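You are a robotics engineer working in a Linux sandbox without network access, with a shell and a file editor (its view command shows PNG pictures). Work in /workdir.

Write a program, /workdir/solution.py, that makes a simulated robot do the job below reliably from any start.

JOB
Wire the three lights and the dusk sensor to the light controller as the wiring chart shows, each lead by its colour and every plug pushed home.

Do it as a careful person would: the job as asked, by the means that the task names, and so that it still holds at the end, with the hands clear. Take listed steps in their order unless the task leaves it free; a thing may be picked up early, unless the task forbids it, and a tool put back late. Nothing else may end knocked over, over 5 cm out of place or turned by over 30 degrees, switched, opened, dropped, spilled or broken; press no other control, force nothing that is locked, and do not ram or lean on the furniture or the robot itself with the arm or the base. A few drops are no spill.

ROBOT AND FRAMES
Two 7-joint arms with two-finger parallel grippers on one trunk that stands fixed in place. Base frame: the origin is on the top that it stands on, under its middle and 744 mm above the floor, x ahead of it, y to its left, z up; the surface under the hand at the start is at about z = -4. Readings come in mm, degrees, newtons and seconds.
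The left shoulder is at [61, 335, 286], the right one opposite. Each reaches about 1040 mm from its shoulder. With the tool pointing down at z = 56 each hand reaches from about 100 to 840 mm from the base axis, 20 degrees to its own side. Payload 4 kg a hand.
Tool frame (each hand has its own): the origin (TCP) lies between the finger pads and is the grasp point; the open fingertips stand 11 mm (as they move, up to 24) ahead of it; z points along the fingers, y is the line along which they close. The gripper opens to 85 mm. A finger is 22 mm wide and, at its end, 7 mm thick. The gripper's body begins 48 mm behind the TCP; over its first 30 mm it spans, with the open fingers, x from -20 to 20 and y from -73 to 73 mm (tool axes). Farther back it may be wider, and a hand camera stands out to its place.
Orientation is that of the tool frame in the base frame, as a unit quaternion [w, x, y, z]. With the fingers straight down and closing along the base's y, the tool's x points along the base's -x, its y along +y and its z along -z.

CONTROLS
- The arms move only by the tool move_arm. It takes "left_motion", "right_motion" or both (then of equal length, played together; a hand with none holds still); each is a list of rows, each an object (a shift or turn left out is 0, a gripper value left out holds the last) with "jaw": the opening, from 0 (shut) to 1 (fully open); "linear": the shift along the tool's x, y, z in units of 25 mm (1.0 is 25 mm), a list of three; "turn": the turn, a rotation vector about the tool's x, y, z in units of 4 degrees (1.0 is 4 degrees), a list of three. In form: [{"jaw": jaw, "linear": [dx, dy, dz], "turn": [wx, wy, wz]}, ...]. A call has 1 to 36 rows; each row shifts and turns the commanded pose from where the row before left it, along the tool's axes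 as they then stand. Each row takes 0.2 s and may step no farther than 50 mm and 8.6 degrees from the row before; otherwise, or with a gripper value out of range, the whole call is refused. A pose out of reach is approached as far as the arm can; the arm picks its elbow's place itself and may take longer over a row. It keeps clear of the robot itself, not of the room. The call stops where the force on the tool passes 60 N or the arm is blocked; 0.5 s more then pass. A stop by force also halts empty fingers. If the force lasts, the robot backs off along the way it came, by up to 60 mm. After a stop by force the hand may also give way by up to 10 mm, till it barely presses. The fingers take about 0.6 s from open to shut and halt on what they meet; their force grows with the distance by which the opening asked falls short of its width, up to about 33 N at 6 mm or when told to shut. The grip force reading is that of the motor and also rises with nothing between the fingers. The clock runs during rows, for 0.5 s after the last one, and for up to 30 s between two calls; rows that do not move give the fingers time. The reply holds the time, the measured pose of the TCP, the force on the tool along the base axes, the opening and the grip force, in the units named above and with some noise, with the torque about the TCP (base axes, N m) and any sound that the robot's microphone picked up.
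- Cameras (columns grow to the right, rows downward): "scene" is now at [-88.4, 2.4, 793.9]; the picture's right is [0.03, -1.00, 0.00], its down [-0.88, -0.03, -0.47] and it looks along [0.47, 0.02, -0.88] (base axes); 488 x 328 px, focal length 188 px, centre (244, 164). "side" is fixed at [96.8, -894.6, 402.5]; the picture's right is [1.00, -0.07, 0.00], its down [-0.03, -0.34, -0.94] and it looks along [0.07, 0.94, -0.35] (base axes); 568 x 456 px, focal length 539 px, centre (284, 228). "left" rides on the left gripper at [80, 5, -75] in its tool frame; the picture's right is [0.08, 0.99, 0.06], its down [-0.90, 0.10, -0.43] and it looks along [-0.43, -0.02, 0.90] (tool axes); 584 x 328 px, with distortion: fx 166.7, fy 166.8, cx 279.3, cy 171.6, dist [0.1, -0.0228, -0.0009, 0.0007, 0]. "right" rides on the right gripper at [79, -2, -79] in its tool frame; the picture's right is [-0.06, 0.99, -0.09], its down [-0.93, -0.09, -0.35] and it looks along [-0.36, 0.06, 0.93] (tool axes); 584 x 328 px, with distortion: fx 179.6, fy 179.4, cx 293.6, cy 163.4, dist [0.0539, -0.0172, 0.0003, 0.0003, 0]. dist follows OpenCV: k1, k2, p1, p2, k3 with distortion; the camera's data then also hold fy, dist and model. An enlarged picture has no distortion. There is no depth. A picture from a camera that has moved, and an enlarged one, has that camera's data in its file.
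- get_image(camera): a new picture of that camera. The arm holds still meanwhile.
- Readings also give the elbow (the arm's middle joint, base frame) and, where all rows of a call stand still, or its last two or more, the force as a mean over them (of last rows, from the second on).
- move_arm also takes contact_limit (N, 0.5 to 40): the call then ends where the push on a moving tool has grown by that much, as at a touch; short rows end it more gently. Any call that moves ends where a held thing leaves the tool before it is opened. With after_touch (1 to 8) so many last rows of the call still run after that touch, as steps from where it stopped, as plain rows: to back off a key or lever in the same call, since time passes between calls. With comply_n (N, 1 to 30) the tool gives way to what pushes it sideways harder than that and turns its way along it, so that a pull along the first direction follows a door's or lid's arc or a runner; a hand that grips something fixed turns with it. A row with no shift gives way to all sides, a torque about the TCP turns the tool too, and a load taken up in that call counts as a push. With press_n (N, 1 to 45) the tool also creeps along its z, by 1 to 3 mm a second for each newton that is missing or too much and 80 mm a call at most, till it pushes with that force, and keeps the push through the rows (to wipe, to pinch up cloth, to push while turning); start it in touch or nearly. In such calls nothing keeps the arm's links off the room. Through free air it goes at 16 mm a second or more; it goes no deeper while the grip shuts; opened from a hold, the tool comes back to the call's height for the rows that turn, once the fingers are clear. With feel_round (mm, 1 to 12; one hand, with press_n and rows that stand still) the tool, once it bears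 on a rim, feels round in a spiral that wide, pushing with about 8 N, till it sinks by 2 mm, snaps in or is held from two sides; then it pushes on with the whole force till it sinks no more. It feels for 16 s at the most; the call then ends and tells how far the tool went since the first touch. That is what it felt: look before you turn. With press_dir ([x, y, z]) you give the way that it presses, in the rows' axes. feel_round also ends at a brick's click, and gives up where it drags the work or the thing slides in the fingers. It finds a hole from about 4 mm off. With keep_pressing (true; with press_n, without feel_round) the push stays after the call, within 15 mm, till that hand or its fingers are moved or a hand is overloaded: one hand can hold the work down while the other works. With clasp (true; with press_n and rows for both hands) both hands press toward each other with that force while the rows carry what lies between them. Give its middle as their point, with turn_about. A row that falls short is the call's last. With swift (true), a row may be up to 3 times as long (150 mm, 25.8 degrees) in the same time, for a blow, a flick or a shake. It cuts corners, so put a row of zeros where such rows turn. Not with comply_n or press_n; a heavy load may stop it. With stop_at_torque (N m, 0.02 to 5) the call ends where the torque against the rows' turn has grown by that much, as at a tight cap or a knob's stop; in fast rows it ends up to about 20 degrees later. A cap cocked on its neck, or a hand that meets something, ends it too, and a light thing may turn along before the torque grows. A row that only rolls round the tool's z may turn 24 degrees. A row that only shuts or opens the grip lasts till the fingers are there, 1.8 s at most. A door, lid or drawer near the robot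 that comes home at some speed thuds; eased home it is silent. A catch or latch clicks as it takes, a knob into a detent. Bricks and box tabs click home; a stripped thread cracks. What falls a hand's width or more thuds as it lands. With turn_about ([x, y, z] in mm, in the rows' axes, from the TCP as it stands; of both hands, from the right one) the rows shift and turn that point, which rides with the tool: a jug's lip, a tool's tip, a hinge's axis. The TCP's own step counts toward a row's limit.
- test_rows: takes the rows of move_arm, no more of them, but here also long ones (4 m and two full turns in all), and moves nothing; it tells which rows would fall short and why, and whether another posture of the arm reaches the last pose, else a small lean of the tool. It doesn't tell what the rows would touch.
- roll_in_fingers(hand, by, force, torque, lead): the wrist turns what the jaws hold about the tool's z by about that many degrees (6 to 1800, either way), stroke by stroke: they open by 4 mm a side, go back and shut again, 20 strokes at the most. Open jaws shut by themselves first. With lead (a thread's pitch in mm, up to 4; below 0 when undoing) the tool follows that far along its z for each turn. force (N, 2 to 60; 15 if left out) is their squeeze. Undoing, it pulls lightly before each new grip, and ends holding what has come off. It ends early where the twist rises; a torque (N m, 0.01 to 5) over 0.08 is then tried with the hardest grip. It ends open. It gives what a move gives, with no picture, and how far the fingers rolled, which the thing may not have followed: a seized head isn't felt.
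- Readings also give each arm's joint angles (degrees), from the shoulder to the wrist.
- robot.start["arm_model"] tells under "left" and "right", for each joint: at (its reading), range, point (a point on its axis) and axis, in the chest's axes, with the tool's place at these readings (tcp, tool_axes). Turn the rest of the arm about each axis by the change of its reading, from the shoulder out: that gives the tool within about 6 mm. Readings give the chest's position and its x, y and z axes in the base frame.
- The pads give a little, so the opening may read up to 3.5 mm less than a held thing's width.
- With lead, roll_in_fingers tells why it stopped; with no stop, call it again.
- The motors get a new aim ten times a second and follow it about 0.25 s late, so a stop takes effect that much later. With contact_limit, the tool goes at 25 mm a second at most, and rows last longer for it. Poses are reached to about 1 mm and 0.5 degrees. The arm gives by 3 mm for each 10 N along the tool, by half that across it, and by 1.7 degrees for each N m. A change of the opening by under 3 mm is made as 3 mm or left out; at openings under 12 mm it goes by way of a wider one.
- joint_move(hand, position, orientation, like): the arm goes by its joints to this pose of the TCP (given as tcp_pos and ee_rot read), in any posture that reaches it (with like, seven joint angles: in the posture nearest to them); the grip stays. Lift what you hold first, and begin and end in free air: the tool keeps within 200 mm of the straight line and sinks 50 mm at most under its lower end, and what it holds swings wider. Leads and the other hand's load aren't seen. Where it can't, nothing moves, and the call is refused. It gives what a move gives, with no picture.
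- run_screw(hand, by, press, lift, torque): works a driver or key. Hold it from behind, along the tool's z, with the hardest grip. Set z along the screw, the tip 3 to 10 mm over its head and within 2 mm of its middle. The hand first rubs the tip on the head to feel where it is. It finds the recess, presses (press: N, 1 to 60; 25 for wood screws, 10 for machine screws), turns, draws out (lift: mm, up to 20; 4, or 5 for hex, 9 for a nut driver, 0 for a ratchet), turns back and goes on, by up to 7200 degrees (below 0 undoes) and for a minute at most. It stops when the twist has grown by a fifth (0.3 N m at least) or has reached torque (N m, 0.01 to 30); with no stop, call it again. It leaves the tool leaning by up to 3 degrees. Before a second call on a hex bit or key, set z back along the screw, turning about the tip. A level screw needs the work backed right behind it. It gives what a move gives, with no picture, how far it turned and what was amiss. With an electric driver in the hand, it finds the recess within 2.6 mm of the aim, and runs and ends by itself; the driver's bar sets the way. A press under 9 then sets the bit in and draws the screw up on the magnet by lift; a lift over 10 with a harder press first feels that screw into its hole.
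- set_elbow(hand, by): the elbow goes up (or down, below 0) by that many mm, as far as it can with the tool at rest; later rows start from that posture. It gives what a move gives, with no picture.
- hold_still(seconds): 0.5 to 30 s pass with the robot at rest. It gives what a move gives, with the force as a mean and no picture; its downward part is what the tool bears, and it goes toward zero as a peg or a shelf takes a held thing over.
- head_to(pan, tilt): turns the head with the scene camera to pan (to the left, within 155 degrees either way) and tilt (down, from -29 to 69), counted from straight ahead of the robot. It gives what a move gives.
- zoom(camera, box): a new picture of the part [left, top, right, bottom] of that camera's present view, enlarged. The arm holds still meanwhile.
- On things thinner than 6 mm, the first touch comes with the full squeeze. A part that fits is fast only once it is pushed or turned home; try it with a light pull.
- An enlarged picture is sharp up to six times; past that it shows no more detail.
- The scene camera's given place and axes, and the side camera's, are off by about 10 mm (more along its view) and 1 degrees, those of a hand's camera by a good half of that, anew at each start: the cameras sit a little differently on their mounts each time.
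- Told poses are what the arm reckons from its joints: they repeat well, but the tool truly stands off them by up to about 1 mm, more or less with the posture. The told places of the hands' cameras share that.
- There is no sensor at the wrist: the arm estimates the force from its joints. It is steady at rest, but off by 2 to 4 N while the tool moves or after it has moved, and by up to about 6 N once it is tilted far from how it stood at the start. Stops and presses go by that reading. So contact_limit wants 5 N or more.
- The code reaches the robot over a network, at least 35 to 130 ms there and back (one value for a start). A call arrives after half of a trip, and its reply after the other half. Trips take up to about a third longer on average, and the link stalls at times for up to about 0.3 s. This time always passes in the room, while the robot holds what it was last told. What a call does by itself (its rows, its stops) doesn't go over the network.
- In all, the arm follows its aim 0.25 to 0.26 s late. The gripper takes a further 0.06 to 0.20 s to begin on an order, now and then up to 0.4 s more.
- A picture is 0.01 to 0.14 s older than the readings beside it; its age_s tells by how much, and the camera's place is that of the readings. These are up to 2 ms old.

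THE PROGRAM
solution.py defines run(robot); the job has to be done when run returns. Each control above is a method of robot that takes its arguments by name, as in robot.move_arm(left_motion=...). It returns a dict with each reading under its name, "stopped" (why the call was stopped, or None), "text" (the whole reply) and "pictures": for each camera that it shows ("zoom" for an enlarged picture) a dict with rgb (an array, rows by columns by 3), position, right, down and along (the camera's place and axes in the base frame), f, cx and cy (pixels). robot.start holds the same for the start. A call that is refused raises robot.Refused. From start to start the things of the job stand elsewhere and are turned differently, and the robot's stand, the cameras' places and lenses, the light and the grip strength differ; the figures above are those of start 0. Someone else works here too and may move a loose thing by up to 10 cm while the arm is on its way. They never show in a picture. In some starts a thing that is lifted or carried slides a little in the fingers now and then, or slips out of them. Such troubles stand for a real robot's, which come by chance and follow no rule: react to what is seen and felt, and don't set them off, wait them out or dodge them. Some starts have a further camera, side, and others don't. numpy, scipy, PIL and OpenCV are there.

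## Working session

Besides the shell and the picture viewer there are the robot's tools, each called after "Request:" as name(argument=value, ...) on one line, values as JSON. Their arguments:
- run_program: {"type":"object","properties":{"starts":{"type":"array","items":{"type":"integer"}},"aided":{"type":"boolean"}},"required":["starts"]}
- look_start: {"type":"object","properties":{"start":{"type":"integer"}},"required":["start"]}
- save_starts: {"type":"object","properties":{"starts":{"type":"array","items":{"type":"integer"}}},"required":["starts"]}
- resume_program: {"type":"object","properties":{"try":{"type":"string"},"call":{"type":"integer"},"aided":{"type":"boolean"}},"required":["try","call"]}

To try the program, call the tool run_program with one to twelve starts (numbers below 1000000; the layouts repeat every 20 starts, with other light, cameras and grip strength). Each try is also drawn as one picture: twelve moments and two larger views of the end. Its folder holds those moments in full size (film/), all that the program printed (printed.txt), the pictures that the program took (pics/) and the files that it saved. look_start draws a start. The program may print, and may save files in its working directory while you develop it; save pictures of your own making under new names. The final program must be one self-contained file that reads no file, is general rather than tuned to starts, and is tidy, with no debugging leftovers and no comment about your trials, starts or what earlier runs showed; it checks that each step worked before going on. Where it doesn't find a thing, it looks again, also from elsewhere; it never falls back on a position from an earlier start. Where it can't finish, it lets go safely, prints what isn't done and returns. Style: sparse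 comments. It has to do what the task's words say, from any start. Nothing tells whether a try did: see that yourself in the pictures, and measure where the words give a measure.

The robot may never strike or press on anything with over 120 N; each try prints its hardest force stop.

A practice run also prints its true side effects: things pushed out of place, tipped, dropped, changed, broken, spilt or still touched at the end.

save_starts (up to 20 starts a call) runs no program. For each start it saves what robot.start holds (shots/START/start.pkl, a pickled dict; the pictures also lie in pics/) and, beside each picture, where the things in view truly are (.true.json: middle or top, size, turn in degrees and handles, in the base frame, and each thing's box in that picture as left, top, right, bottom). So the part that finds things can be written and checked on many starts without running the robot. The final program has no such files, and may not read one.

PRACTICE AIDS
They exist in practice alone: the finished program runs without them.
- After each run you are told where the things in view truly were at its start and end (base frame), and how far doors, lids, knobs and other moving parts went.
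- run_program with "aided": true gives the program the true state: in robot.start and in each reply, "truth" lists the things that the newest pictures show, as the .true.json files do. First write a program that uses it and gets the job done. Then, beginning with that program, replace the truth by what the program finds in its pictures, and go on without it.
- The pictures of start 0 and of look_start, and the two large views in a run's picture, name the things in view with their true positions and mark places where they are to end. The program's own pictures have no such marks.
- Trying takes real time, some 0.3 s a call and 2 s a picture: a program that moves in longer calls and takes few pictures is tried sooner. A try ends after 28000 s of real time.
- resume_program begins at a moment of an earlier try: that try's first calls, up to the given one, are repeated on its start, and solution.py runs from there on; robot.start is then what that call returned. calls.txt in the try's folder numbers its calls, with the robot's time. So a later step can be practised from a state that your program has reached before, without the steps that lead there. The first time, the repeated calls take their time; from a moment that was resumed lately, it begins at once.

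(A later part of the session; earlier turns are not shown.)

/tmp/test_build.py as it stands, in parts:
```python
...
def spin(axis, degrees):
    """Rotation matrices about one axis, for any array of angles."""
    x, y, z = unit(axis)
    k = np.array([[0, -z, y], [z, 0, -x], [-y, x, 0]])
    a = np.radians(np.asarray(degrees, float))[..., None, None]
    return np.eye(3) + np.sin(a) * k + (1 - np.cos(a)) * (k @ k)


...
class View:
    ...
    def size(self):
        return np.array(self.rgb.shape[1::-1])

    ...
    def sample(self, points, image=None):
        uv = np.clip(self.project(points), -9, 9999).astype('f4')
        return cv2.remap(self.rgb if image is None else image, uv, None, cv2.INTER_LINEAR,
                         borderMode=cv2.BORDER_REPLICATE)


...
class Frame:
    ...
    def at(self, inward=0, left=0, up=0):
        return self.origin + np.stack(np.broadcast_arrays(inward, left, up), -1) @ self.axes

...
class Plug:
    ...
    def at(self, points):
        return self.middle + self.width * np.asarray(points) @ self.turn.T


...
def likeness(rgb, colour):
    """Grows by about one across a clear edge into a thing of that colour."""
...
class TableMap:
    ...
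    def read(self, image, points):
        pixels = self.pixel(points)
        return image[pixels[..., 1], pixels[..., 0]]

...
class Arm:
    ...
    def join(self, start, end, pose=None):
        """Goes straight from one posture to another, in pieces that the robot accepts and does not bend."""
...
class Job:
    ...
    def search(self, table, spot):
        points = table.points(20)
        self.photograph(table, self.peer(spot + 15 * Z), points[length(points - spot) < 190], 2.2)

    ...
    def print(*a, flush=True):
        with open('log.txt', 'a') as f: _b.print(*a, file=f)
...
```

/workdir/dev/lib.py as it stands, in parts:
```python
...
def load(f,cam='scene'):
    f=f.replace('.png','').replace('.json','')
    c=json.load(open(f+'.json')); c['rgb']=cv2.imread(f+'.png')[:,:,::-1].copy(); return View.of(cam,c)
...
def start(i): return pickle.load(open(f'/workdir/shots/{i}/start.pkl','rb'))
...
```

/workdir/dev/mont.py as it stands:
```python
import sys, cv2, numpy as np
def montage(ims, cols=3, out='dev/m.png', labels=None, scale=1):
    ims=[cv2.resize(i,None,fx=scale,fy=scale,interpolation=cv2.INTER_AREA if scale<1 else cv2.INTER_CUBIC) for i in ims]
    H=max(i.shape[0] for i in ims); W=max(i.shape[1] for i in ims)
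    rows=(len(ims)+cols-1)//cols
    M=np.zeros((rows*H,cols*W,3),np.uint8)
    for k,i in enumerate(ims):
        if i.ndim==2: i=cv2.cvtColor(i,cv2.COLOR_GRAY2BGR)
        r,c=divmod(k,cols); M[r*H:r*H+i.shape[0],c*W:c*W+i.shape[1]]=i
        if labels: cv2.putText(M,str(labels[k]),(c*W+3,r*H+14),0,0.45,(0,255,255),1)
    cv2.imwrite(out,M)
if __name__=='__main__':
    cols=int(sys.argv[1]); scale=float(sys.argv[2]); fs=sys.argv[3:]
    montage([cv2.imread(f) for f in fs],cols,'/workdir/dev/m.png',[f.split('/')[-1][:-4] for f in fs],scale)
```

```bash
cd /workdir && cat src/f_space.py; sed -n 1,60p src/a_base.py
```

```text
# ---------------------------------------------------------------- the robot's body and the room

class Kinematics:
    """One arm, reduced to its upright pose, where the joint axes run z, y, z, y, z, y, z."""

    def __init__(self, model, chest):
        self.limits = np.array(model['range'], float)
        self.points = np.array(model['point'] + [model['tcp']], float) + chest
        self.axes = unit(model['axis'])
        self.tool = np.array(model['tool_axes'], float).T
        points, turns = self.chain(-np.array(model['at']))
        self.signs = np.sign(apply(turns, self.axes).sum(1))
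        self.axes = np.eye(3)[[2, 1, 2, 1, 2, 1, 2]] * self.signs[:, None]
        self.points, self.tool = points, turns[6] @ self.tool

    def chain(self, q):
        """Joint points, ending with the TCP, and each link's rotation."""
        q = np.asarray(q, float)
        R = np.eye(3)
        points, turns = [np.broadcast_to(self.points[0], q.shape[:-1] + (3,))], []
        for j in range(7):
            R = R @ spin(self.axes[j], q[..., j])
            turns.append(R)
            points.append(points[-1] + R @ (self.points[j + 1] - self.points[j]))
        return np.stack(points, -2), np.stack(turns, -3)

    def pose(self, q):
        points, turns = self.chain(q)
        return points[..., 7, :], turns[..., 6, :, :] @ self.tool

    def postures(self, p, R, step=6, margin=4):
        """All joint vectors that reach a pose, sampled along the first joint."""
        P = self.points
        upper, fore = P[3, 2] - P[1, 2], P[5, 2] - P[3, 2]
        offset = P[5, 1] - P[2, 1]
        turn = R @ self.tool.T
        wrist = p - turn @ (P[7] - P[5])
        t1 = np.repeat(np.arange(-174., 175, step), 2)
        w = apply(spin([0, 0, 1], -t1), wrist - P[0]) - [0, P[2, 1] - P[0, 1], P[1, 2] - P[0, 2]]
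        with np.errstate(invalid='ignore', divide='ignore'):
            t4 = self.signs[3] * np.arccos(((w * w).sum(1) - offset ** 2 - upper ** 2 - fore ** 2) / (2 * upper * fore))
            vx, vz = fore * np.sin(t4), upper + fore * np.cos(t4)
            ux = np.sqrt(vx ** 2 + offset ** 2 - w[:, 1] ** 2) * np.resize([1, -1], len(t1))
        t3 = np.arctan2(w[:, 1], ux) - np.arctan2(offset, vx)
        t2 = np.arctan2(w[:, 0], w[:, 2]) - np.arctan2(ux, vz)
        arm = np.column_stack([t1, np.degrees(t2), np.degrees(t3), np.degrees(t4)])[np.isfinite(ux)]
        M = turn
        for j in range(4):
            M = spin(np.abs(self.axes[j]), -arm[:, j]) @ M
        hand = np.degrees(np.column_stack([np.arctan2(M[:, 1, 2], M[:, 0, 2]), np.arccos(np.clip(M[:, 2, 2], -1, 1)),
                                           np.arctan2(M[:, 2, 1], -M[:, 2, 0])]))
        flipped = hand * [1, -1, 1] + [180, 0, 180]
        q = wrap(np.vstack([np.hstack([arm, hand]), np.hstack([arm, flipped])]) * self.signs)
        return q[self.slack(q) > margin]

    def spans(self, p, R):
        """Whether the wrist is neither too near the shoulder nor too far from it in all these poses."""
        stretch = length(p - length(self.points[7] - self.points[5]) * R[..., 2] - self.points[1])
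        return 290 < stretch.min() and stretch.max() < 718

    def slack(self, q):
        return np.minimum(q - self.limits[:, 0], self.limits[:, 1] - q).min(-1)


def ball_row(start, end, radius, count):
    start, end = np.asarray(start, float)[..., None, :], np.asarray(end, float)[..., None, :]
    centres = start + np.linspace(0, 1, count)[:, None] * (end - start)
    return np.concatenate([centres, np.full(centres.shape[:-1] + (1,), radius)], -1)


def finger_reach(gap):
    return 24 - 13 * (gap / 85) ** 2


def gripper_balls(gap):
    """The gripper in its tool frame, as rows of centre and radius."""
    y = gap / 2
    pad = [(7, 4, 4.5, 4.5), (4.5, 7, 18, 8), (4.5, 7, 32, 8), (4, 17, 51, 15)]
    finger = np.array([(x, y + out, finger_reach(gap) - back, r) for side, out, back, r in pad for x in (-side, side)]
                      + [(0, 15, -42, 22), (0, 38 + y / 2, -48, 20), (0, 46 + y / 3, -70, 22)])
    return np.vstack([finger, finger * [1, -1, 1, 1], [(0, 0, -88, 39), (0, 0, -120, 46), (-38, 0, -106, 27)]])


def hand_balls(p, R, gap):
    balls = np.vstack([gripper_balls(gap), [(0, 0, -160, 48), (79, 0, -98, 28), (55, 0, -118, 22),
                                            (54, -22, -155, 33), (54, 22, -155, 33)]])
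    centres = p[..., None, :] + balls[:, :3] @ np.swapaxes(R, -1, -2)
    return np.concatenate([centres, np.broadcast_to(balls[:, 3:], centres.shape[:-1] + (1,))], -1)


def link_balls(points):
    """The upper arm, and the forearm with the wrist."""
    shoulder, elbow, wrist, flange = (points[..., j, :] for j in (1, 3, 5, 6))
    return (np.concatenate([ball_row(shoulder, elbow, 58, 8), ball_row(elbow, elbow, 72, 1)], -2),
            np.concatenate([ball_row(elbow, wrist, 52, 7), ball_row(wrist, wrist, 64, 1),
                            ball_row(wrist, 0.3 * wrist + 0.7 * flange, 48, 4)], -2))


@dataclass
class Space:
    """Obstacles: balls, and boxes given as middle, axes and half sizes."""
    balls: np.ndarray
    boxes: list

    def plus(self, *balls):
        return Space(np.vstack([self.balls, *balls]), self.boxes)

    def distance(self, points):
        flat = points.reshape(-1, 3)
        gap = (cdist(flat, self.balls[:, :3]) - self.balls[:, 3]).min(1)
        for middle, axes, half in self.boxes:
            outside = np.maximum(np.abs((flat - middle) @ axes.T) - half, 0)
            gap = np.minimum(gap, np.sqrt((outside * outside) @ np.ones(3)))
        return gap.reshape(points.shape[:-1])

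    def clearance(self, balls):
        return (self.distance(balls[..., :3]) - balls[..., 3]).min(-1)

    def hides(self, eye, points):
        rays = points.reshape(-1, 3) - eye
        far, to_ball = length(rays)[:, None], self.balls[:, :3] - eye
        along = (rays / far).astype('f4') @ to_ball.T.astype('f4')
        tangent = np.sqrt(np.maximum(length(to_ball) ** 2 - self.balls[:, 3] ** 2, 0))
        hidden = ((tangent > 0) & (along > tangent) & (along < far + self.balls[:, 3] / 2)).any(1)
        for middle, axes, half in self.boxes:
            start, step = axes @ (eye - middle), rays @ axes.T + 1e-9
            a, b = (-half - start) / step, (half - start) / step
            hidden |= np.maximum(np.minimum(a, b).max(1), 0) < np.minimum(np.maximum(a, b).min(1), 1)
        return hidden.reshape(points.shape[:-1])


def robot_stand(feet):
    """The camera mast with its head, and the arms' fixed columns."""
    balls = [ball_row([0, 0, 5], [0, 0, 40], 56, 3), ball_row([0, 0, 110], [-135, 0, 700], 28, 24), [[-135, 0, 810, 125]]]
    base = Frame(np.zeros(3), X)
    boxes = [base.box((-109, 79), (-29, 29), (66, 114)), base.box((-700, -110), (-20, 20), (0, 560))]
    for x, y, _ in feet:
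        balls += [ball_row([x, y, 10], [x, y, 240], 52, 10), ball_row([x, y, 286], [x, y, 286], 68, 1)]
        boxes.append(base.box((x - 58, x + 58), (y - 58, y + 58), (-9, 3)))
    return Space(np.vstack(balls), boxes)


"""Wires three lights and a dusk sensor to their controller as the wiring chart shows."""
import itertools
from collections import Counter
from contextlib import suppress
from dataclasses import dataclass, replace

import cv2
import numpy as np
from scipy import ndimage
from scipy.optimize import least_squares, linear_sum_assignment
from scipy.sparse import coo_matrix
from scipy.sparse.csgraph import dijkstra
from scipy.spatial.distance import cdist
from scipy.spatial.transform import Rotation

HANDS = ('left', 'right')
CAMERAS = (*HANDS, 'scene')
COLOURS = ('red', 'blue', 'yellow', 'white')
LETTERS = ('A', 'B', 'C', 'D')
# Each device's height over its socket, and the spans of its lamp or dome: inward, to the left and up.
SHAPES = {'POST': (122, (2, 76), (-36, 36), (120, 176)), 'STEP': (100, (-7, 0), (-33, 33), (38, 90)),
          'SPOT': (45, (4, 72), (-32, 32), (40, 52)), 'SENSOR': (45, (11, 62), (-24, 24), (40, 78))}
DEVICES = tuple(SHAPES)
HUES = {'red': 0, 'yellow': 49, 'green': 160, 'blue': 221}
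CHANNELS = {'red': (1, -1, 0), 'yellow': (0, 1, -1), 'blue': (-1, 0, 1), 'white': (0, 0, 1), 'black': (-0.5, 0, -0.5)}
JOINT_TORQUES = (32, 32, 32, 32, 9, 9, 9)
X, Y, Z = np.eye(3)
DOWN = np.diag([-1., 1, -1])


class Trouble(Exception):
    """A step did not work."""


class Refusal(Trouble):
    """The robot would not make a move."""


# ---------------------------------------------------------------- geometry

def unit(v):
    v = np.asarray(v, float)
    return v / np.maximum(np.linalg.norm(v, axis=-1, keepdims=True), 1e-9)


def length(v):
    return np.linalg.norm(v, axis=-1)


def spin(axis, degrees):
    """Rotation matrices about one axis, for any array of angles."""
    x, y, z = unit(axis)
    k = np.array([[0, -z, y], [z, 0, -x], [-y, x, 0]])
    a = np.radians(np.asarray(degrees, float))[..., None, None]
    return np.eye(3) + np.sin(a) * k + (1 - np.cos(a)) * (k @ k)


def apply(R, v):
    return np.einsum('...ij,...j->...i', R, v)
```

```bash
cd /workdir && cat > dev/t34.py <<'E'
import glob, re, sys
from collections import Counter
stat = {}
for f in sorted(sum([glob.glob(f'runs/{r}_*/log.txt') for r in sys.argv[1:]], [])):
    n = int(re.search(r'start(\d+)', f).group(1)); cur = None
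    def close():
        if cur and cur['held']:
            stat.setdefault((n % 20 == 17, cur['flip']), Counter())[(cur['miss'], cur['ok'])] += 1
            if not cur['ok'] and n % 20 != 17: print(f[5:-8], cur['line'], cur['notes'])
    for l in open(f):
        m = re.search(r'try \w+ \w+ plug [lr] t(\d+)(F?)', l)
        if m or ' rank ' in l:
            close(); cur = m and dict(flip=bool(m.group(2)), miss=0, ok=False, held=0, line=l.strip()[:60], notes=[])
        if not cur: continue
        if ' held ' in l: cur['held'] += 1
        m = re.search(r'pushed ([\d.-]+) short ([\d.-]+) snap (\d)', l)
        if m and float(m.group(2)) > 5: cur['miss'] += 1
        if m: cur['notes'].append((round(float(m.group(1))), round(float(m.group(2)))))
        if ' is in ' in l: cur['ok'] = True
        elif re.match('[a-z]', l): cur['notes'].append(l.strip()[:50])
    close()
for k, v in stat.items(): print('cramped, flip', k, sorted(v.items()))
E
python3 dev/t34.py 028 029 031
```

```text
028_start266 [243 393s] try blue POST plug r t20 l-8 r38 c145 n11 h81 ['the blue plug has slid too far in the fingers']
028_start269 [610 894s] try blue POST plug l t30F l-0 r-50 c202 n23 h411 [(45, 4), (46, 4), (47, 4), 'the blue plug does not go into POST']
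028_start272 [321 531s] try white D plug r t15 l0 r-5 c45 n12 h82 ['the white plug sits badly in the fingers']
029_start293 [438 632s] try red STEP plug r t35 l8 r42 c197 n12 h115 [(29, 6), (28, 6), 'the right hand was stopped: stopped in row 1 (righ']
029_start296 [310 552s] try yellow SENSOR plug l t10F l-0 r-35 c167 n23 h [(15, 10), (24, 11), (22, 11), 'the yellow plug does not go into SENSOR']
029_start296 [427 765s] try yellow SENSOR plug l t10F l-0 r-40 c169 n21 h [(24, 5), (25, 5), (24, 6), 'the yellow plug does not go into SENSOR']
029_start296 [667 1132s] try yellow C plug l t10 l0 r0 c45 n12 h90 [(39, 0), (41, 0), (41, 1), 'the yellow plug does not go into C']
031_start300 [186 288s] try yellow SENSOR plug l t40 l-8 r-37 c158 n11 h8 [(17, 9), (29, 7), (25, 7), 'the yellow plug does not go into SENSOR']
031_start301 [489 815s] try yellow SENSOR plug l t20 l0 r0 c36 n9 h89 [(42, 9), (45, 8), (41, 8), 'the yellow plug does not go into SENSOR']
031_start304 [361 494s] try yellow SENSOR plug l t15 l0 r-10 c47 n11 h89 [(20, 3), (33, 6), 'the yellow plug does not go into SENSOR']
031_start306 [246 412s] try blue POST plug r t25 l0 r25 c96 n15 h82 [(14, 4), (33, 3), 'the blue plug does not go into POST']
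031_start306 [388 628s] try blue B plug r t15 l0 r0 c25 n12 h87 [(9, 4), (25, -6), 'the blue plug does not go into B']
cramped, flip (False, False) [((0, False), 5), ((0, True), 196), ((1, False), 1), ((1, True), 1), ((2, False), 1), ((2, True), 1), ((3, False), 2)]
cramped, flip (False, True) [((0, False), 1), ((0, True), 9), ((1, True), 1), ((3, False), 2)]
cramped, flip (True, False) [((0, False), 2), ((0, True), 29), ((1, True), 1)]
cramped, flip (True, True) [((0, False), 4), ((0, True), 12), ((1, False), 2), ((1, True), 1), ((2, False), 1), ((3, False), 1)]
```

```bash
cd /workdir && awk -F'[][ ]' '$2>=489 && $2<=540' runs/031_start301/log.txt | grep -v -e rank -e ' ends ' -e resync | cut -c1-130 | head -26; awk -F'[][ ]' '$2>=205 && $2<=232' runs/031_start300/log.txt | grep -v -e rank -e ' ends ' -e resync | cut -c1-130 | head -22; python3 dev/mont.py 3 0.8 runs/031_start301/d05[0-5]*held.jpg runs/031_start300/d02[0-4]*held.jpg
```

```text
[489 815s]   snag SENSOR 0.0 True
[489 815s] try yellow SENSOR plug l t20 l0 r0 c36 n9 h89
[492 824s]   hover yellow score 0.72 fill 1.0 w 16.54 [ 0.9 -1.1 -0.5] [ 0.5 -4.4 -2.9] true None
[492 824s]   beside 0 0.0
[497 834s]   grip 0 16.7 [1.8 1.3 0.5] [ 0.  -0.3 -0.3]
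[505 848s]   held yellow score 0.65 fill 1.0 w 16.38 [ 0.9 -1.   0.4] [-0.5  3.7  0.4] true None
[507 850s]   push 5.72 short 13.3 F [-0.2 -2.1  3.1] turn 0.41
[508 851s]   push 6.74 short 10.41 F [-0.3 -2.9  2.3] turn 0.47
[509 852s]   push 9.64 short 8.85 F [-0.1 -1.1  1.7] turn 0.19
[510 853s]   push 14.63 short 8.72 F [0.2 1.5 0.3] turn 0.46
[511 854s]   push 19.8 short 8.72 F [0.3 2.9 1.1] turn 0.29
[512 856s]   push 24.01 short 8.72 F [0.3 2.8 1.8] turn 0.39
[513 857s]   push 27.45 short 8.72 F [0.2 2.  0.8] turn 0.59
[514 858s]   push 34.05 short 8.71 F [0.2 1.7 1.7] turn 0.23
[515 859s]   push 39.03 short 8.61 F [0.3 3.2 3.1] turn 0.51
[516 860s]   push 41.38 short 8.61 F [0.2 1.6 0.7] turn 0.6
[517 861s]   push 42.73 short 8.74 F [0.  0.1 2.8] turn 0.73
[518 862s]   push 41.87 short 8.75 F [-0.  -0.4  2.8] turn 0.55
[519 863s]   > move_arm stopped in row 2 (left hand): the arm was blocked; the commanded pose is now the measured one ['stops so f
[519 863s]   pushed 41.87 short 8.75 snap 0 off [-3.8  0.5] strength 49.59
[520 864s]   > move_arm None ['stops so far: 1']
[521 865s]   > move_arm None ['stops so far: 1']
[522 866s]   > move_arm None ['stops so far: 1']
[523 866s]   held yellow score 0.7 fill 1.0 w 16.43 [ 0.1 -1.1 -0.5] [-0.3  0.2  0.2] true None
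[524 867s]   > move_arm None ['stops so far: 1']
[525 868s]   > move_arm None ['stops so far: 1']
[206 324s]   brace 42.67 45.34
[208 325s]   held yellow score 0.83 fill 0.87 w 14.78 [-0.  -0.1 -0.3] [0.  0.2 0.1] true None
[208 325s]   hole 0.94 [0.  0.3 0.4]
[210 327s]   push 3.5 short 11.52 F [ 0.  -0.1  2.2] turn 0.25
[211 328s]   push 6.17 short 11.03 F [-0.   1.4  3.2] turn 0.26
[212 329s]   push 9.92 short 10.02 F [-0.1  3.1  3.4] turn 0.49
[213 330s]   push 10.87 short 9.62 F [-0.   1.4  1.3] turn 0.85
[214 331s]   push 12.37 short 9.62 F [-0.   1.4  1.7] turn 0.37
[215 332s]   push 16.74 short 9.32 F [-0.1  2.6  2.3] turn 0.49
[215 332s]   pushed 16.74 short 9.32 snap 0 off [0.4 0.5] strength 37.64
[219 336s]   held yellow score 0.86 fill 0.9 w 14.76 [ 0.2 -0.1  0.3] [ 0.  -0.1  0.1] true None
[219 336s]   hole 0.92 [0.  0.3 0.4]
[222 355s]   > move_arm None ['left hand out of reach, approached as far as the arm can: row 3 (row 3: joint 7 at its end (1 is at
[222 355s]   push 3.83 short 9.39 F [ 0.1 -4.9 -3.3] turn 1.3
[223 356s]   push 9.42 short 9.72 F [ 0.  -0.5  1.3] turn 0.66
[224 357s]   push 12.49 short 9.62 F [-0.   0.6  1.9] turn 0.23
[225 358s]   push 17.3 short 9.31 F [-0.1  4.1  2.7] turn 0.58
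[226 359s]   push 20.15 short 9.0 F [-0.1  2.1  2. ] turn 0.42
[227 360s]   push 22.17 short 8.0 F [-0.   1.5  0.9] turn 0.42
[228 361s]   push 25.86 short 8.01 F [-0.1  2.   1.4] turn 0.3
[229 362s]   push 28.22 short 7.81 F [-0.1  3.2  1.6] turn 0.4
[230 363s]   push 29.23 short 7.2 F [-0.1  3.   2.2] turn 0.87
```

View /workdir/dev/m.png

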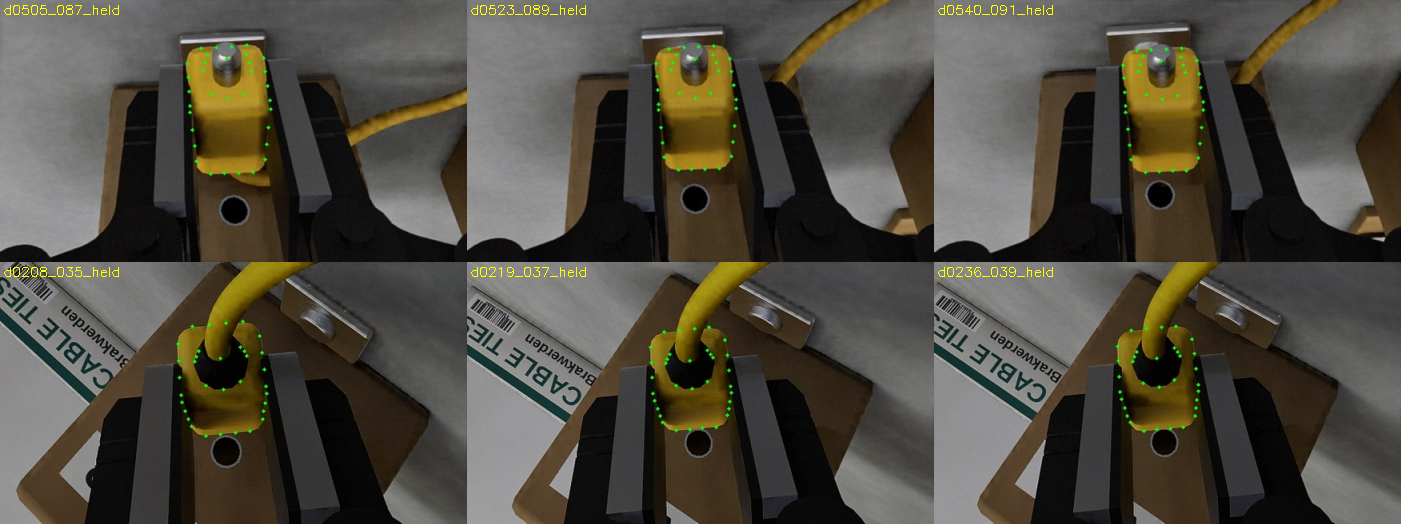

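```bash
cd /workdir && python3 - <<'E'
from PIL import Image
import glob
m = Image.open(glob.glob('runs/031_start301/d0489*map.jpg')[0]); h = Image.open(glob.glob('runs/031_start301/d0492*hover.jpg')[0])
print(m.size, h.size)
o = Image.new('RGB', (700 + h.size[0], 340)); o.paste(m.crop((560, 0, 1260, 340)), (0, 0)); o.paste(h, (700, 0)); o.save('dev/m.png')
E
sed -n 1,200p dev/dbg.py | grep -A22 "def dbg_plug"; grep -A12 "def dbg_views" dev/dbg.py
```

```text
(1260, 470) (584, 327)
def dbg_plug(name, view, plug, guess=None):
    im = np.ascontiguousarray(np.clip(view.rgb, 0, 255).astype('u1'))
    eye = (plug.turn.T @ (view.position - plug.middle) / plug.width)[None]
    for outline in (body_outline, boot_outline):
        pts, _, w = outline(eye)
        for uv in view.project(plug.middle + pts[0][w[0] > 0] * plug.width @ plug.turn.T):
            cv2.circle(im, tuple(np.clip(uv, -99, 9999).round().astype(int).tolist()), 2, (0, 255, 0), -1)
    dbg_image(name, im)
    rel = () if guess is None else (guess.turn.T @ (plug.middle - guess.middle), Rotation.from_matrix(guess.turn.T @ plug.turn).as_rotvec(degrees=True))
    dbg(' ', name, plug.colour, 'score', plug.score, 'fill', filling(view, plug), 'w', plug.width, *rel, 'true', dbg_true(plug))
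    dbg_save(name, view, plug, guess)
def dbg_state(job, table, ends):
    rig, site = job.rig, job.site
    dbg_map(table, table.plugs, [e.run for e in ends])
    dbg('ends', [(e.colour, e.socket, site.bench.local(e.run[0])[:2].round().tolist(), e.plug and round(float(e.plug.score), 2), int(e.wrapped)) for e in ends])
def dbg_map(m, plugs=(), routes=(), name='map'):
    im = np.ascontiguousarray(np.clip(m.rgb, 0, 255).astype('u1'))
    im[~m.seen] = (70, 40, 70)
    im[m.cords['white']] = (160, 255, 255)
    for r in routes: cv2.polylines(im, [m.pixel(r).astype('i4')], False, (0, 120, 0), 1)
    for p in plugs:
        c = p.middle + np.array([[1, .5, 0], [1.6, 0, 0], [1, -.5, 0], [-1, -.5, 0], [-1, .5, 0]]) * p.width @ p.turn.T
        cv2.polylines(im, [m.pixel(c).astype('i4')], True, (255, 0, 255), 1)
def dbg_views(job, views, blinds):
    rig, site = job.rig, job.site
    if '_f' in globals(): return
    if 'saved' not in _TRUTH:
        _TRUTH['saved'] = 1
        dbg_save('site', site.bench, site.sockets, rig.errors, views, {k: v for k, v in rig.state.items() if k != 'pictures'},
                 {**rig.robot.start, 'pictures': {k: v for k, v in rig.robot.start['pictures'].items() if k != 'side'}}, _TRUTH.get('now'))
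    else:
        dbg_save('views', views, blinds, site.seated, rig.table, {k: v for k, v in rig.state.items() if k != 'pictures'}, rig.head)
def dbg_end(site):
    import builtins
    site.rig.look('scene', site.bench.corners((-250, 60), (-380, 380), (0, 60)))
    builtins.print('SEATED', len(site.seated), 'calls', _CALLS[0])
```

View /workdir/dev/m.png

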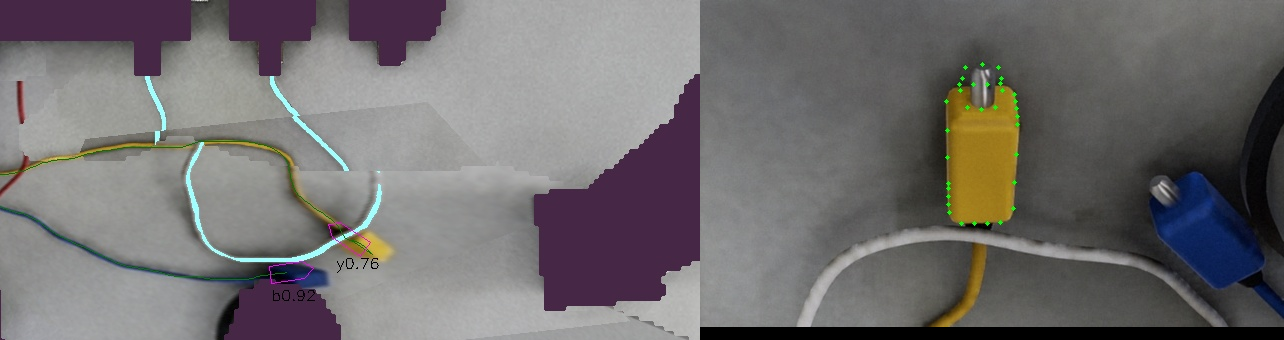

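```bash
cd /workdir && cat dev/t33.py | head -12; cat dev/t32.py; cat dev/sub.py; grep -A8 "def dbg_save" dev/dbg.py; ls runs/0{28,29,31}*/*hover.pkl | wc -l
```

```text
exec(open('/workdir/dev/lib.py').read())
def dbg(*a): W.append(a)
def dbg_image(*a): pass
bad=0;n=0;low=[]
for f in sorted(glob.glob('/workdir/runs/0[12]*/*chart.jpg')):
    im=cv2.imread(f)[...,::-1].astype('f4'); chart_sheet=lambda *a: im; n+=1; W=[]
    try:
        c=read_chart(None,None)
        assert c=={'red':('A','STEP'),'blue':('B','POST'),'yellow':('C','SENSOR'),'white':('D','SPOT')},(f,c)
        low.append(min(np.array(w[2]).max(1).min() for w in W))
    except Trouble as t: bad+=1; print(f[14:],t)
print(n,bad,np.sort(low)[:5].tolist())
import sys
ARGS=sys.argv[1:]
exec(open('/workdir/dev/at.py').read())
for x in ARGS:
    r,c,col=x.split(':')
    rig,site,job,m,E=at(r,int(c)); P=job.planner; P.avoid([]); m.plugs=[]
    e=job.ends_of(col,m)[0]; t=time.time()
    points=m.points(8); rims = points[np.abs(rig.stand.distance(points) - 5) < 4]
    print(x,dbg_move(P.clearing(e,m,rims,0)),round(time.time()-t))
def sub(f, a, b, n=1):
    f = f if f.startswith('/') else '/workdir/' + f
    s = open(f).read()
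    assert s.count(a) >= 1, (f, a)
    open(f, 'w').write(s.replace(a, b, n))
def between(f,a,b,new):
    s=open(f).read(); i=s.index(a); j=s.index(b,i) if b else len(s); open(f,'w').write(s[:i]+new+s[j:])
A,B,C,D,E,F,G,H,I,J=sorted(__import__('glob').glob('/workdir/src/*.py'))
def dbg_save(name, *things):
    _N[0] += 1
    def plain(t):
        if isinstance(t, (list, tuple)): return [plain(x) for x in t]
        if isinstance(t, dict): return {k: plain(x) for k, x in t.items()}
        if hasattr(t, '__dataclass_fields__'):
            d = {k: plain(getattr(t, k)) for k in t.__dataclass_fields__}
            if 'rgb' in d: d['rgb'] = np.clip(d['rgb'], 0, 255).astype('u1')
            return {'_cls': type(t).__name__, **d}
421
```

```bash
cd /workdir && cat dev/lib.py | head -30; cat > dev/t35.py <<'E'
exec(open('/workdir/dev/lib.py').read())
def corded(view, plug):
    left, cord, right = likeness(view.sample(plug.at([[(x, y, 0) for x in (-1.75, -1.85, -1.95)] for y in (-0.45, 0, 0.45)])), plug.colour).mean(1)
    return cord - (left + right) / 2
def dark(view, plug):
    rgb = view.sample(plug.at([[(x, y, 0) for x in (-1.2, -1.3, -1.4)] for y in (-0.2, 0, 0.2)]))
    body = view.sample(plug.at([[(x, y, 0.5) for x in (-0.5, 0, 0.5)] for y in (-0.2, 0, 0.2)]))
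    return np.median(rgb.max(-1)) / np.median(body.max(-1))
for kind in ('hover', 'held'):
    R = []
    for f in sorted(glob.glob(f'/workdir/runs/02[4-9]*/*{kind}.pkl') + glob.glob(f'/workdir/runs/03*/*{kind}.pkl')):
        view, plug, guess = load(f)
        back = replace(plug, turn=plug.turn @ spin(Z, 180))
        R.append((corded(view, plug), corded(view, back), dark(view, plug), plug.score, plug.colour, f[14:-4]))
    print(kind, len(R))
    for r in sorted(R, key=lambda r: r[0] - r[1])[:8]: print('  ', np.round(r[:4], 2), *r[4:])
    print()
    for r in sorted(R, key=lambda r: -r[2])[:8]: print('  ', np.round(r[:4], 2), *r[4:])
    print(np.percentile([r[2] for r in R], [50, 90, 97]))
E
python3 dev/t35.py
```

```text
import glob, json, pickle, sys, os, time
sys.path.insert(0,'/workdir/dev')
for _f in sorted(glob.glob('/workdir/src/*.py'))+['/workdir/dev/dbg.py']: exec(compile(open(_f).read(),_f,'exec'))
from mont import montage
IMS=[]
def dbg_image(name,image):
    image=np.clip(np.asarray(image,float),0,255).astype('u1'); IMS.append((name,np.ascontiguousarray(image[...,::-1]) if image.ndim==3 else image))
def flush(cols=4,scale=1):
    montage([i for _,i in IMS],cols,'/workdir/dev/m.png',[n for n,_ in IMS],scale); IMS.clear()
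def load(f,cam='scene'):
    f=f.replace('.png','').replace('.json','')
    c=json.load(open(f+'.json')); c['rgb']=cv2.imread(f+'.png')[:,:,::-1].copy(); return View.of(cam,c)
def unpack(f):
    def back(t):
        if isinstance(t,list): return [back(x) for x in t]
        if isinstance(t,dict):
            d={k:back(x) for k,x in t.items() if k!='_cls'}
            if 'rgb' in d: d['rgb']=d['rgb'].astype('f4')
            return globals()[t['_cls']](**d) if '_cls' in t else d
        return t
    return back(pickle.load(open(f,'rb')))
def start(i): return pickle.load(open(f'/workdir/shots/{i}/start.pkl','rb'))
def truth(i):
    T={}
    for f in glob.glob(f'/workdir/shots/{i}/pics/*.true.json'):
        for t in json.load(open(f))['things']: T[(t['name'],tuple(t['centre']))]=t
    return list(T.values())
class Fake:
    Refused=RuntimeError
    def __init__(s,st): s.start=stTraceback (most recent call last):
  File "/workdir/dev/t35.py", line 12, in <module>
    view, plug, guess = load(f)
                        ~~~~^^^
  File "<string>", line 12, in load
FileNotFoundError: [Errno 2] No such file or directory: '/workdir/runs/024_start240/d0078_020_hover.pkl.json'
```

```bash
cd /workdir && sed -i 's/= load(f)/= unpack(f)/' dev/t35.py && python3 dev/t35.py
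```

```text
hover 572
   [-4.1 -0.3  0.   1. ] white 031_start377/d0802_110_hover
   [-0.1  2.7  0.5  0.8] white 031_start377/d1740_215_hover
   [0.  2.7 0.5 0.8] yellow 024_start247/d0877_126_hover
   [0.1 2.  0.4 0.7] yellow 031_start301/d0492_086_hover
   [0.  0.9 0.3 0.7] blue 024_start244/d0569_076_hover
   [-0.  -0.   0.1  1. ] red 031_start377/d0516_075_hover
   [0.1 0.  0.  1. ] yellow 029_start317/d1151_172_hover
   [0.2 0.1 0.1 0.9] yellow 024_start247/d0992_144_hover

   [ 2.8 -0.   1.3  0.9] blue 024_start259/d0533_088_hover
   [ 2.8 -0.   1.2  0.9] blue 024_start259/d0465_072_hover
   [ 2.8 -0.   1.2  0.9] blue 024_start259/d0516_084_hover
   [2.8 0.  1.2 0.9] blue 024_start259/d0499_080_hover
   [2.8 0.1 1.2 0.9] blue 024_start259/d0482_076_hover
   [ 2.8 -0.   1.1  0.9] blue 024_start259/d0448_068_hover
   [ 1.3 -0.   1.   0.6] red 029_start289/d0591_076_hover
   [2.4 0.1 0.5 0.8] blue 024_start241/d0797_108_hover
[0.1 0.1 0.2]
held 417
   [-12.6   5.3   1.9   0.5] white 031_start377/d1862_230_held
   [-11.2   6.3   0.1   0.8] white 024_start247/d0127_024_held
   [-12.8   4.7   1.8   0.6] white 031_start377/d1844_228_held
   [-12.4   1.9   1.6   0.6] white 031_start377/d1101_145_held
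   [-11.8   0.2   1.7   0.5] white 031_start377/d1131_147_held
   [-12.4  -5.5   1.8   0.3] white 031_start377/d1830_226_held
   [-0.2  2.4  0.1  0.4] white 028_start272/d0340_056_held
   [0.2 1.7 0.2 0.9] white 031_start357/d0962_145_held

   [ 2.4 -0.   2.   0.6] blue 029_start285/d1340_193_held
   [-12.6   5.3   1.9   0.5] white 031_start377/d1862_230_held
   [ 2.1 -0.1  1.9  0.8] blue 024_start257/d0250_049_held
   [-12.8   4.7   1.8   0.6] white 031_start377/d1844_228_held
   [1.5 0.  1.8 0.6] red 024_start245/d0745_093_held
   [3.  0.2 1.8 0.5] yellow 029_start296/d0353_052_held
   [-12.4  -5.5   1.8   0.3] white 031_start377/d1830_226_held
   [3.  0.1 1.8 0.4] yellow 029_start296/d0342_050_held
[0.1 0.3 1.5]
```

```bash
cd /workdir && python3 dev/mont.py 4 0.55 runs/031_start377/d0802*hover.jpg runs/031_start377/d1740*hover.jpg runs/024_start247/d0877*hover.jpg runs/024_start244/d0569*hover.jpg runs/031_start377/d1862*held.jpg runs/031_start377/d1101*held.jpg runs/028_start272/d0340*held.jpg runs/029_start296/d0342*held.jpg
```

```text
(no output)
```

View /workdir/dev/m.png

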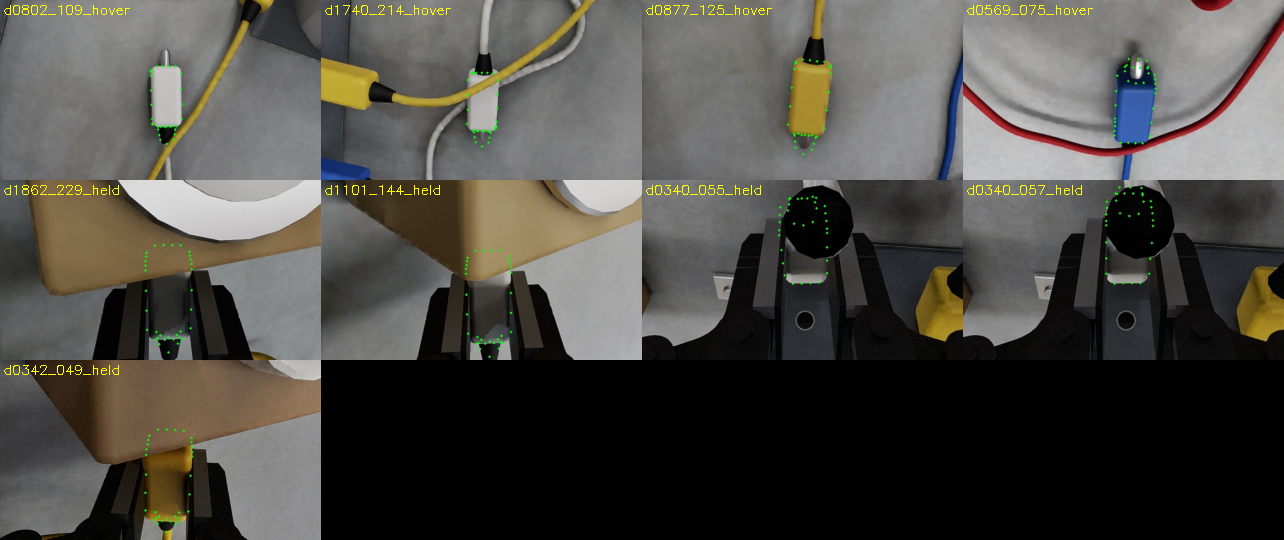

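```bash
cd /workdir && cat > dev/t34.py <<'E'
import glob, re, sys
from collections import Counter
rows = []
for f in sorted(sum([glob.glob(f'runs/{r}_*/log.txt') for r in sys.argv[1:]], [])):
    n = int(re.search(r'start(\d+)', f).group(1)); cur = None
    for l in open(f):
        m = re.search(r'\[(\d+) .*try \w+ (\w+) plug ([lr]) t(\d+)(F?) l(\S+) r(\S+) c(\d+)', l)
        if m or ' rank ' in l:
            cur = m and dict(n=n, run=f[5:-8], call=m.group(1), sock=m.group(2), arm=m.group(3), tilt=int(m.group(4)), flip=m.group(5), roll=int(m.group(7)), cost=int(m.group(8)), ok=False, held=0)
            if cur: rows.append(cur)
        if not cur: continue
        if '  grip ' in l: cur['held'] += 1
        if ' is in ' in l: cur['ok'] = True
rows = [r for r in rows if r['held']]
for cramped in (0, 1):
    for lo, hi in [(0, 60), (60, 90), (90, 120), (120, 150), (150, 999)]:
        s = [r['ok'] for r in rows if (r['n'] % 20 == 17) == cramped and lo <= r['cost'] < hi]
        print(cramped, lo, hi, sum(s), len(s))
print(' '.join(f"{r['run']}:{r['call']}:{r['sock']}" for r in rows if r['n'] % 20 != 17 and r['cost'] >= 120))
print([(r['arm'], r['tilt'], r['flip'], r['roll'], r['cost'], int(r['ok'])) for r in rows if r['n'] % 20 != 17 and r['cost'] >= 120])
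E
python3 dev/t34.py 028 029 031; cat dev/t16.py
```

```text
0 0 60 110 118
0 60 90 52 52
0 90 120 21 22
0 120 150 11 12
0 150 999 14 19
1 0 60 11 11
1 60 90 11 12
1 90 120 7 9
1 120 150 4 8
1 150 999 10 14
028_start261:281:STEP 028_start266:243:POST 028_start269:610:POST 028_start269:773:POST 028_start273:99:STEP 028_start273:581:POST 028_start275:475:POST 028_start275:609:SENSOR 028_start276:116:SPOT 029_start281:436:SENSOR 029_start281:581:STEP 029_start285:278:D 029_start285:333:SENSOR 029_start285:1262:POST 029_start285:1318:B 029_start289:623:STEP 029_start289:715:POST 029_start291:87:SPOT 029_start291:568:SENSOR 029_start293:438:STEP 029_start293:535:STEP 029_start293:730:POST 029_start296:310:SENSOR 029_start296:427:SENSOR 029_start296:562:SENSOR 029_start298:79:POST 031_start300:186:SENSOR 031_start301:185:STEP 031_start304:228:SPOT 031_start306:314:POST 031_start309:613:POST
[('l', 25, '', -37, 129, 1), ('r', 20, '', 38, 145, 0), ('l', 30, 'F', -50, 202, 0), ('l', 15, 'F', -45, 165, 1), ('r', 35, '', 50, 160, 1), ('l', 20, '', -30, 125, 1), ('l', 40, 'F', 3, 172, 1), ('r', 5, '', -18, 139, 1), ('l', 20, '', -53, 189, 1), ('l', 5, '', -2, 162, 1), ('l', 25, '', -37, 126, 1), ('r', 5, '', 8, 165, 1), ('l', 15, '', -7, 130, 1), ('r', 40, '', 63, 232, 1), ('l', 5, 'F', 23, 187, 1), ('r', 20, '', 12, 128, 1), ('l', 35, 'F', -47, 410, 1), ('l', 15, 'F', -15, 146, 1), ('l', 10, '', -30, 122, 1), ('r', 35, '', 42, 197, 0), ('r', 35, '', 47, 215, 1), ('l', 25, 'F', -35, 169, 1), ('l', 10, 'F', -35, 167, 0), ('l', 10, 'F', -40, 169, 0), ('l', 5, '', -40, 222, 1), ('r', 25, '', 45, 136, 1), ('l', 40, '', -37, 158, 0), ('l', 25, '', -53, 240, 1), ('l', 15, '', -8, 125, 1), ('r', 25, '', 7, 123, 1), ('l', 15, 'F', -45, 170, 1)]
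import sys
ARGS=sys.argv[1:]
exec(open('/workdir/dev/at.py').read())
_d=dbg
def dbg(*a):
    if a[0].strip() not in ('rank',): print('   ',*[np.round(x,1) if isinstance(x,float) else x for x in a])
for x in ARGS:
    r,c,*nm=x.split(':')
    rig,site,job,m,E=at(r if '_' in r else '016_start'+r,int(c)); ends=list(E.values()); t=time.time()
    order=sorted(ends,key=lambda e:job.precedence(e,ends,m),reverse=True)
    print(x,[(e.socket,round(float(job.precedence(e,ends,m)[0]))) for e in order])
    for e in ([E[nm[0]]] if nm else order):
        step,mv=job.next_move(e,m)
        print('  ',e.socket,'covers',site.bench.local(e.run[e.covers])[:,:2].round().tolist(),step.__name__,dbg_move(mv),int(time.time()-t),'s',flush=True)
        if mv: break
```

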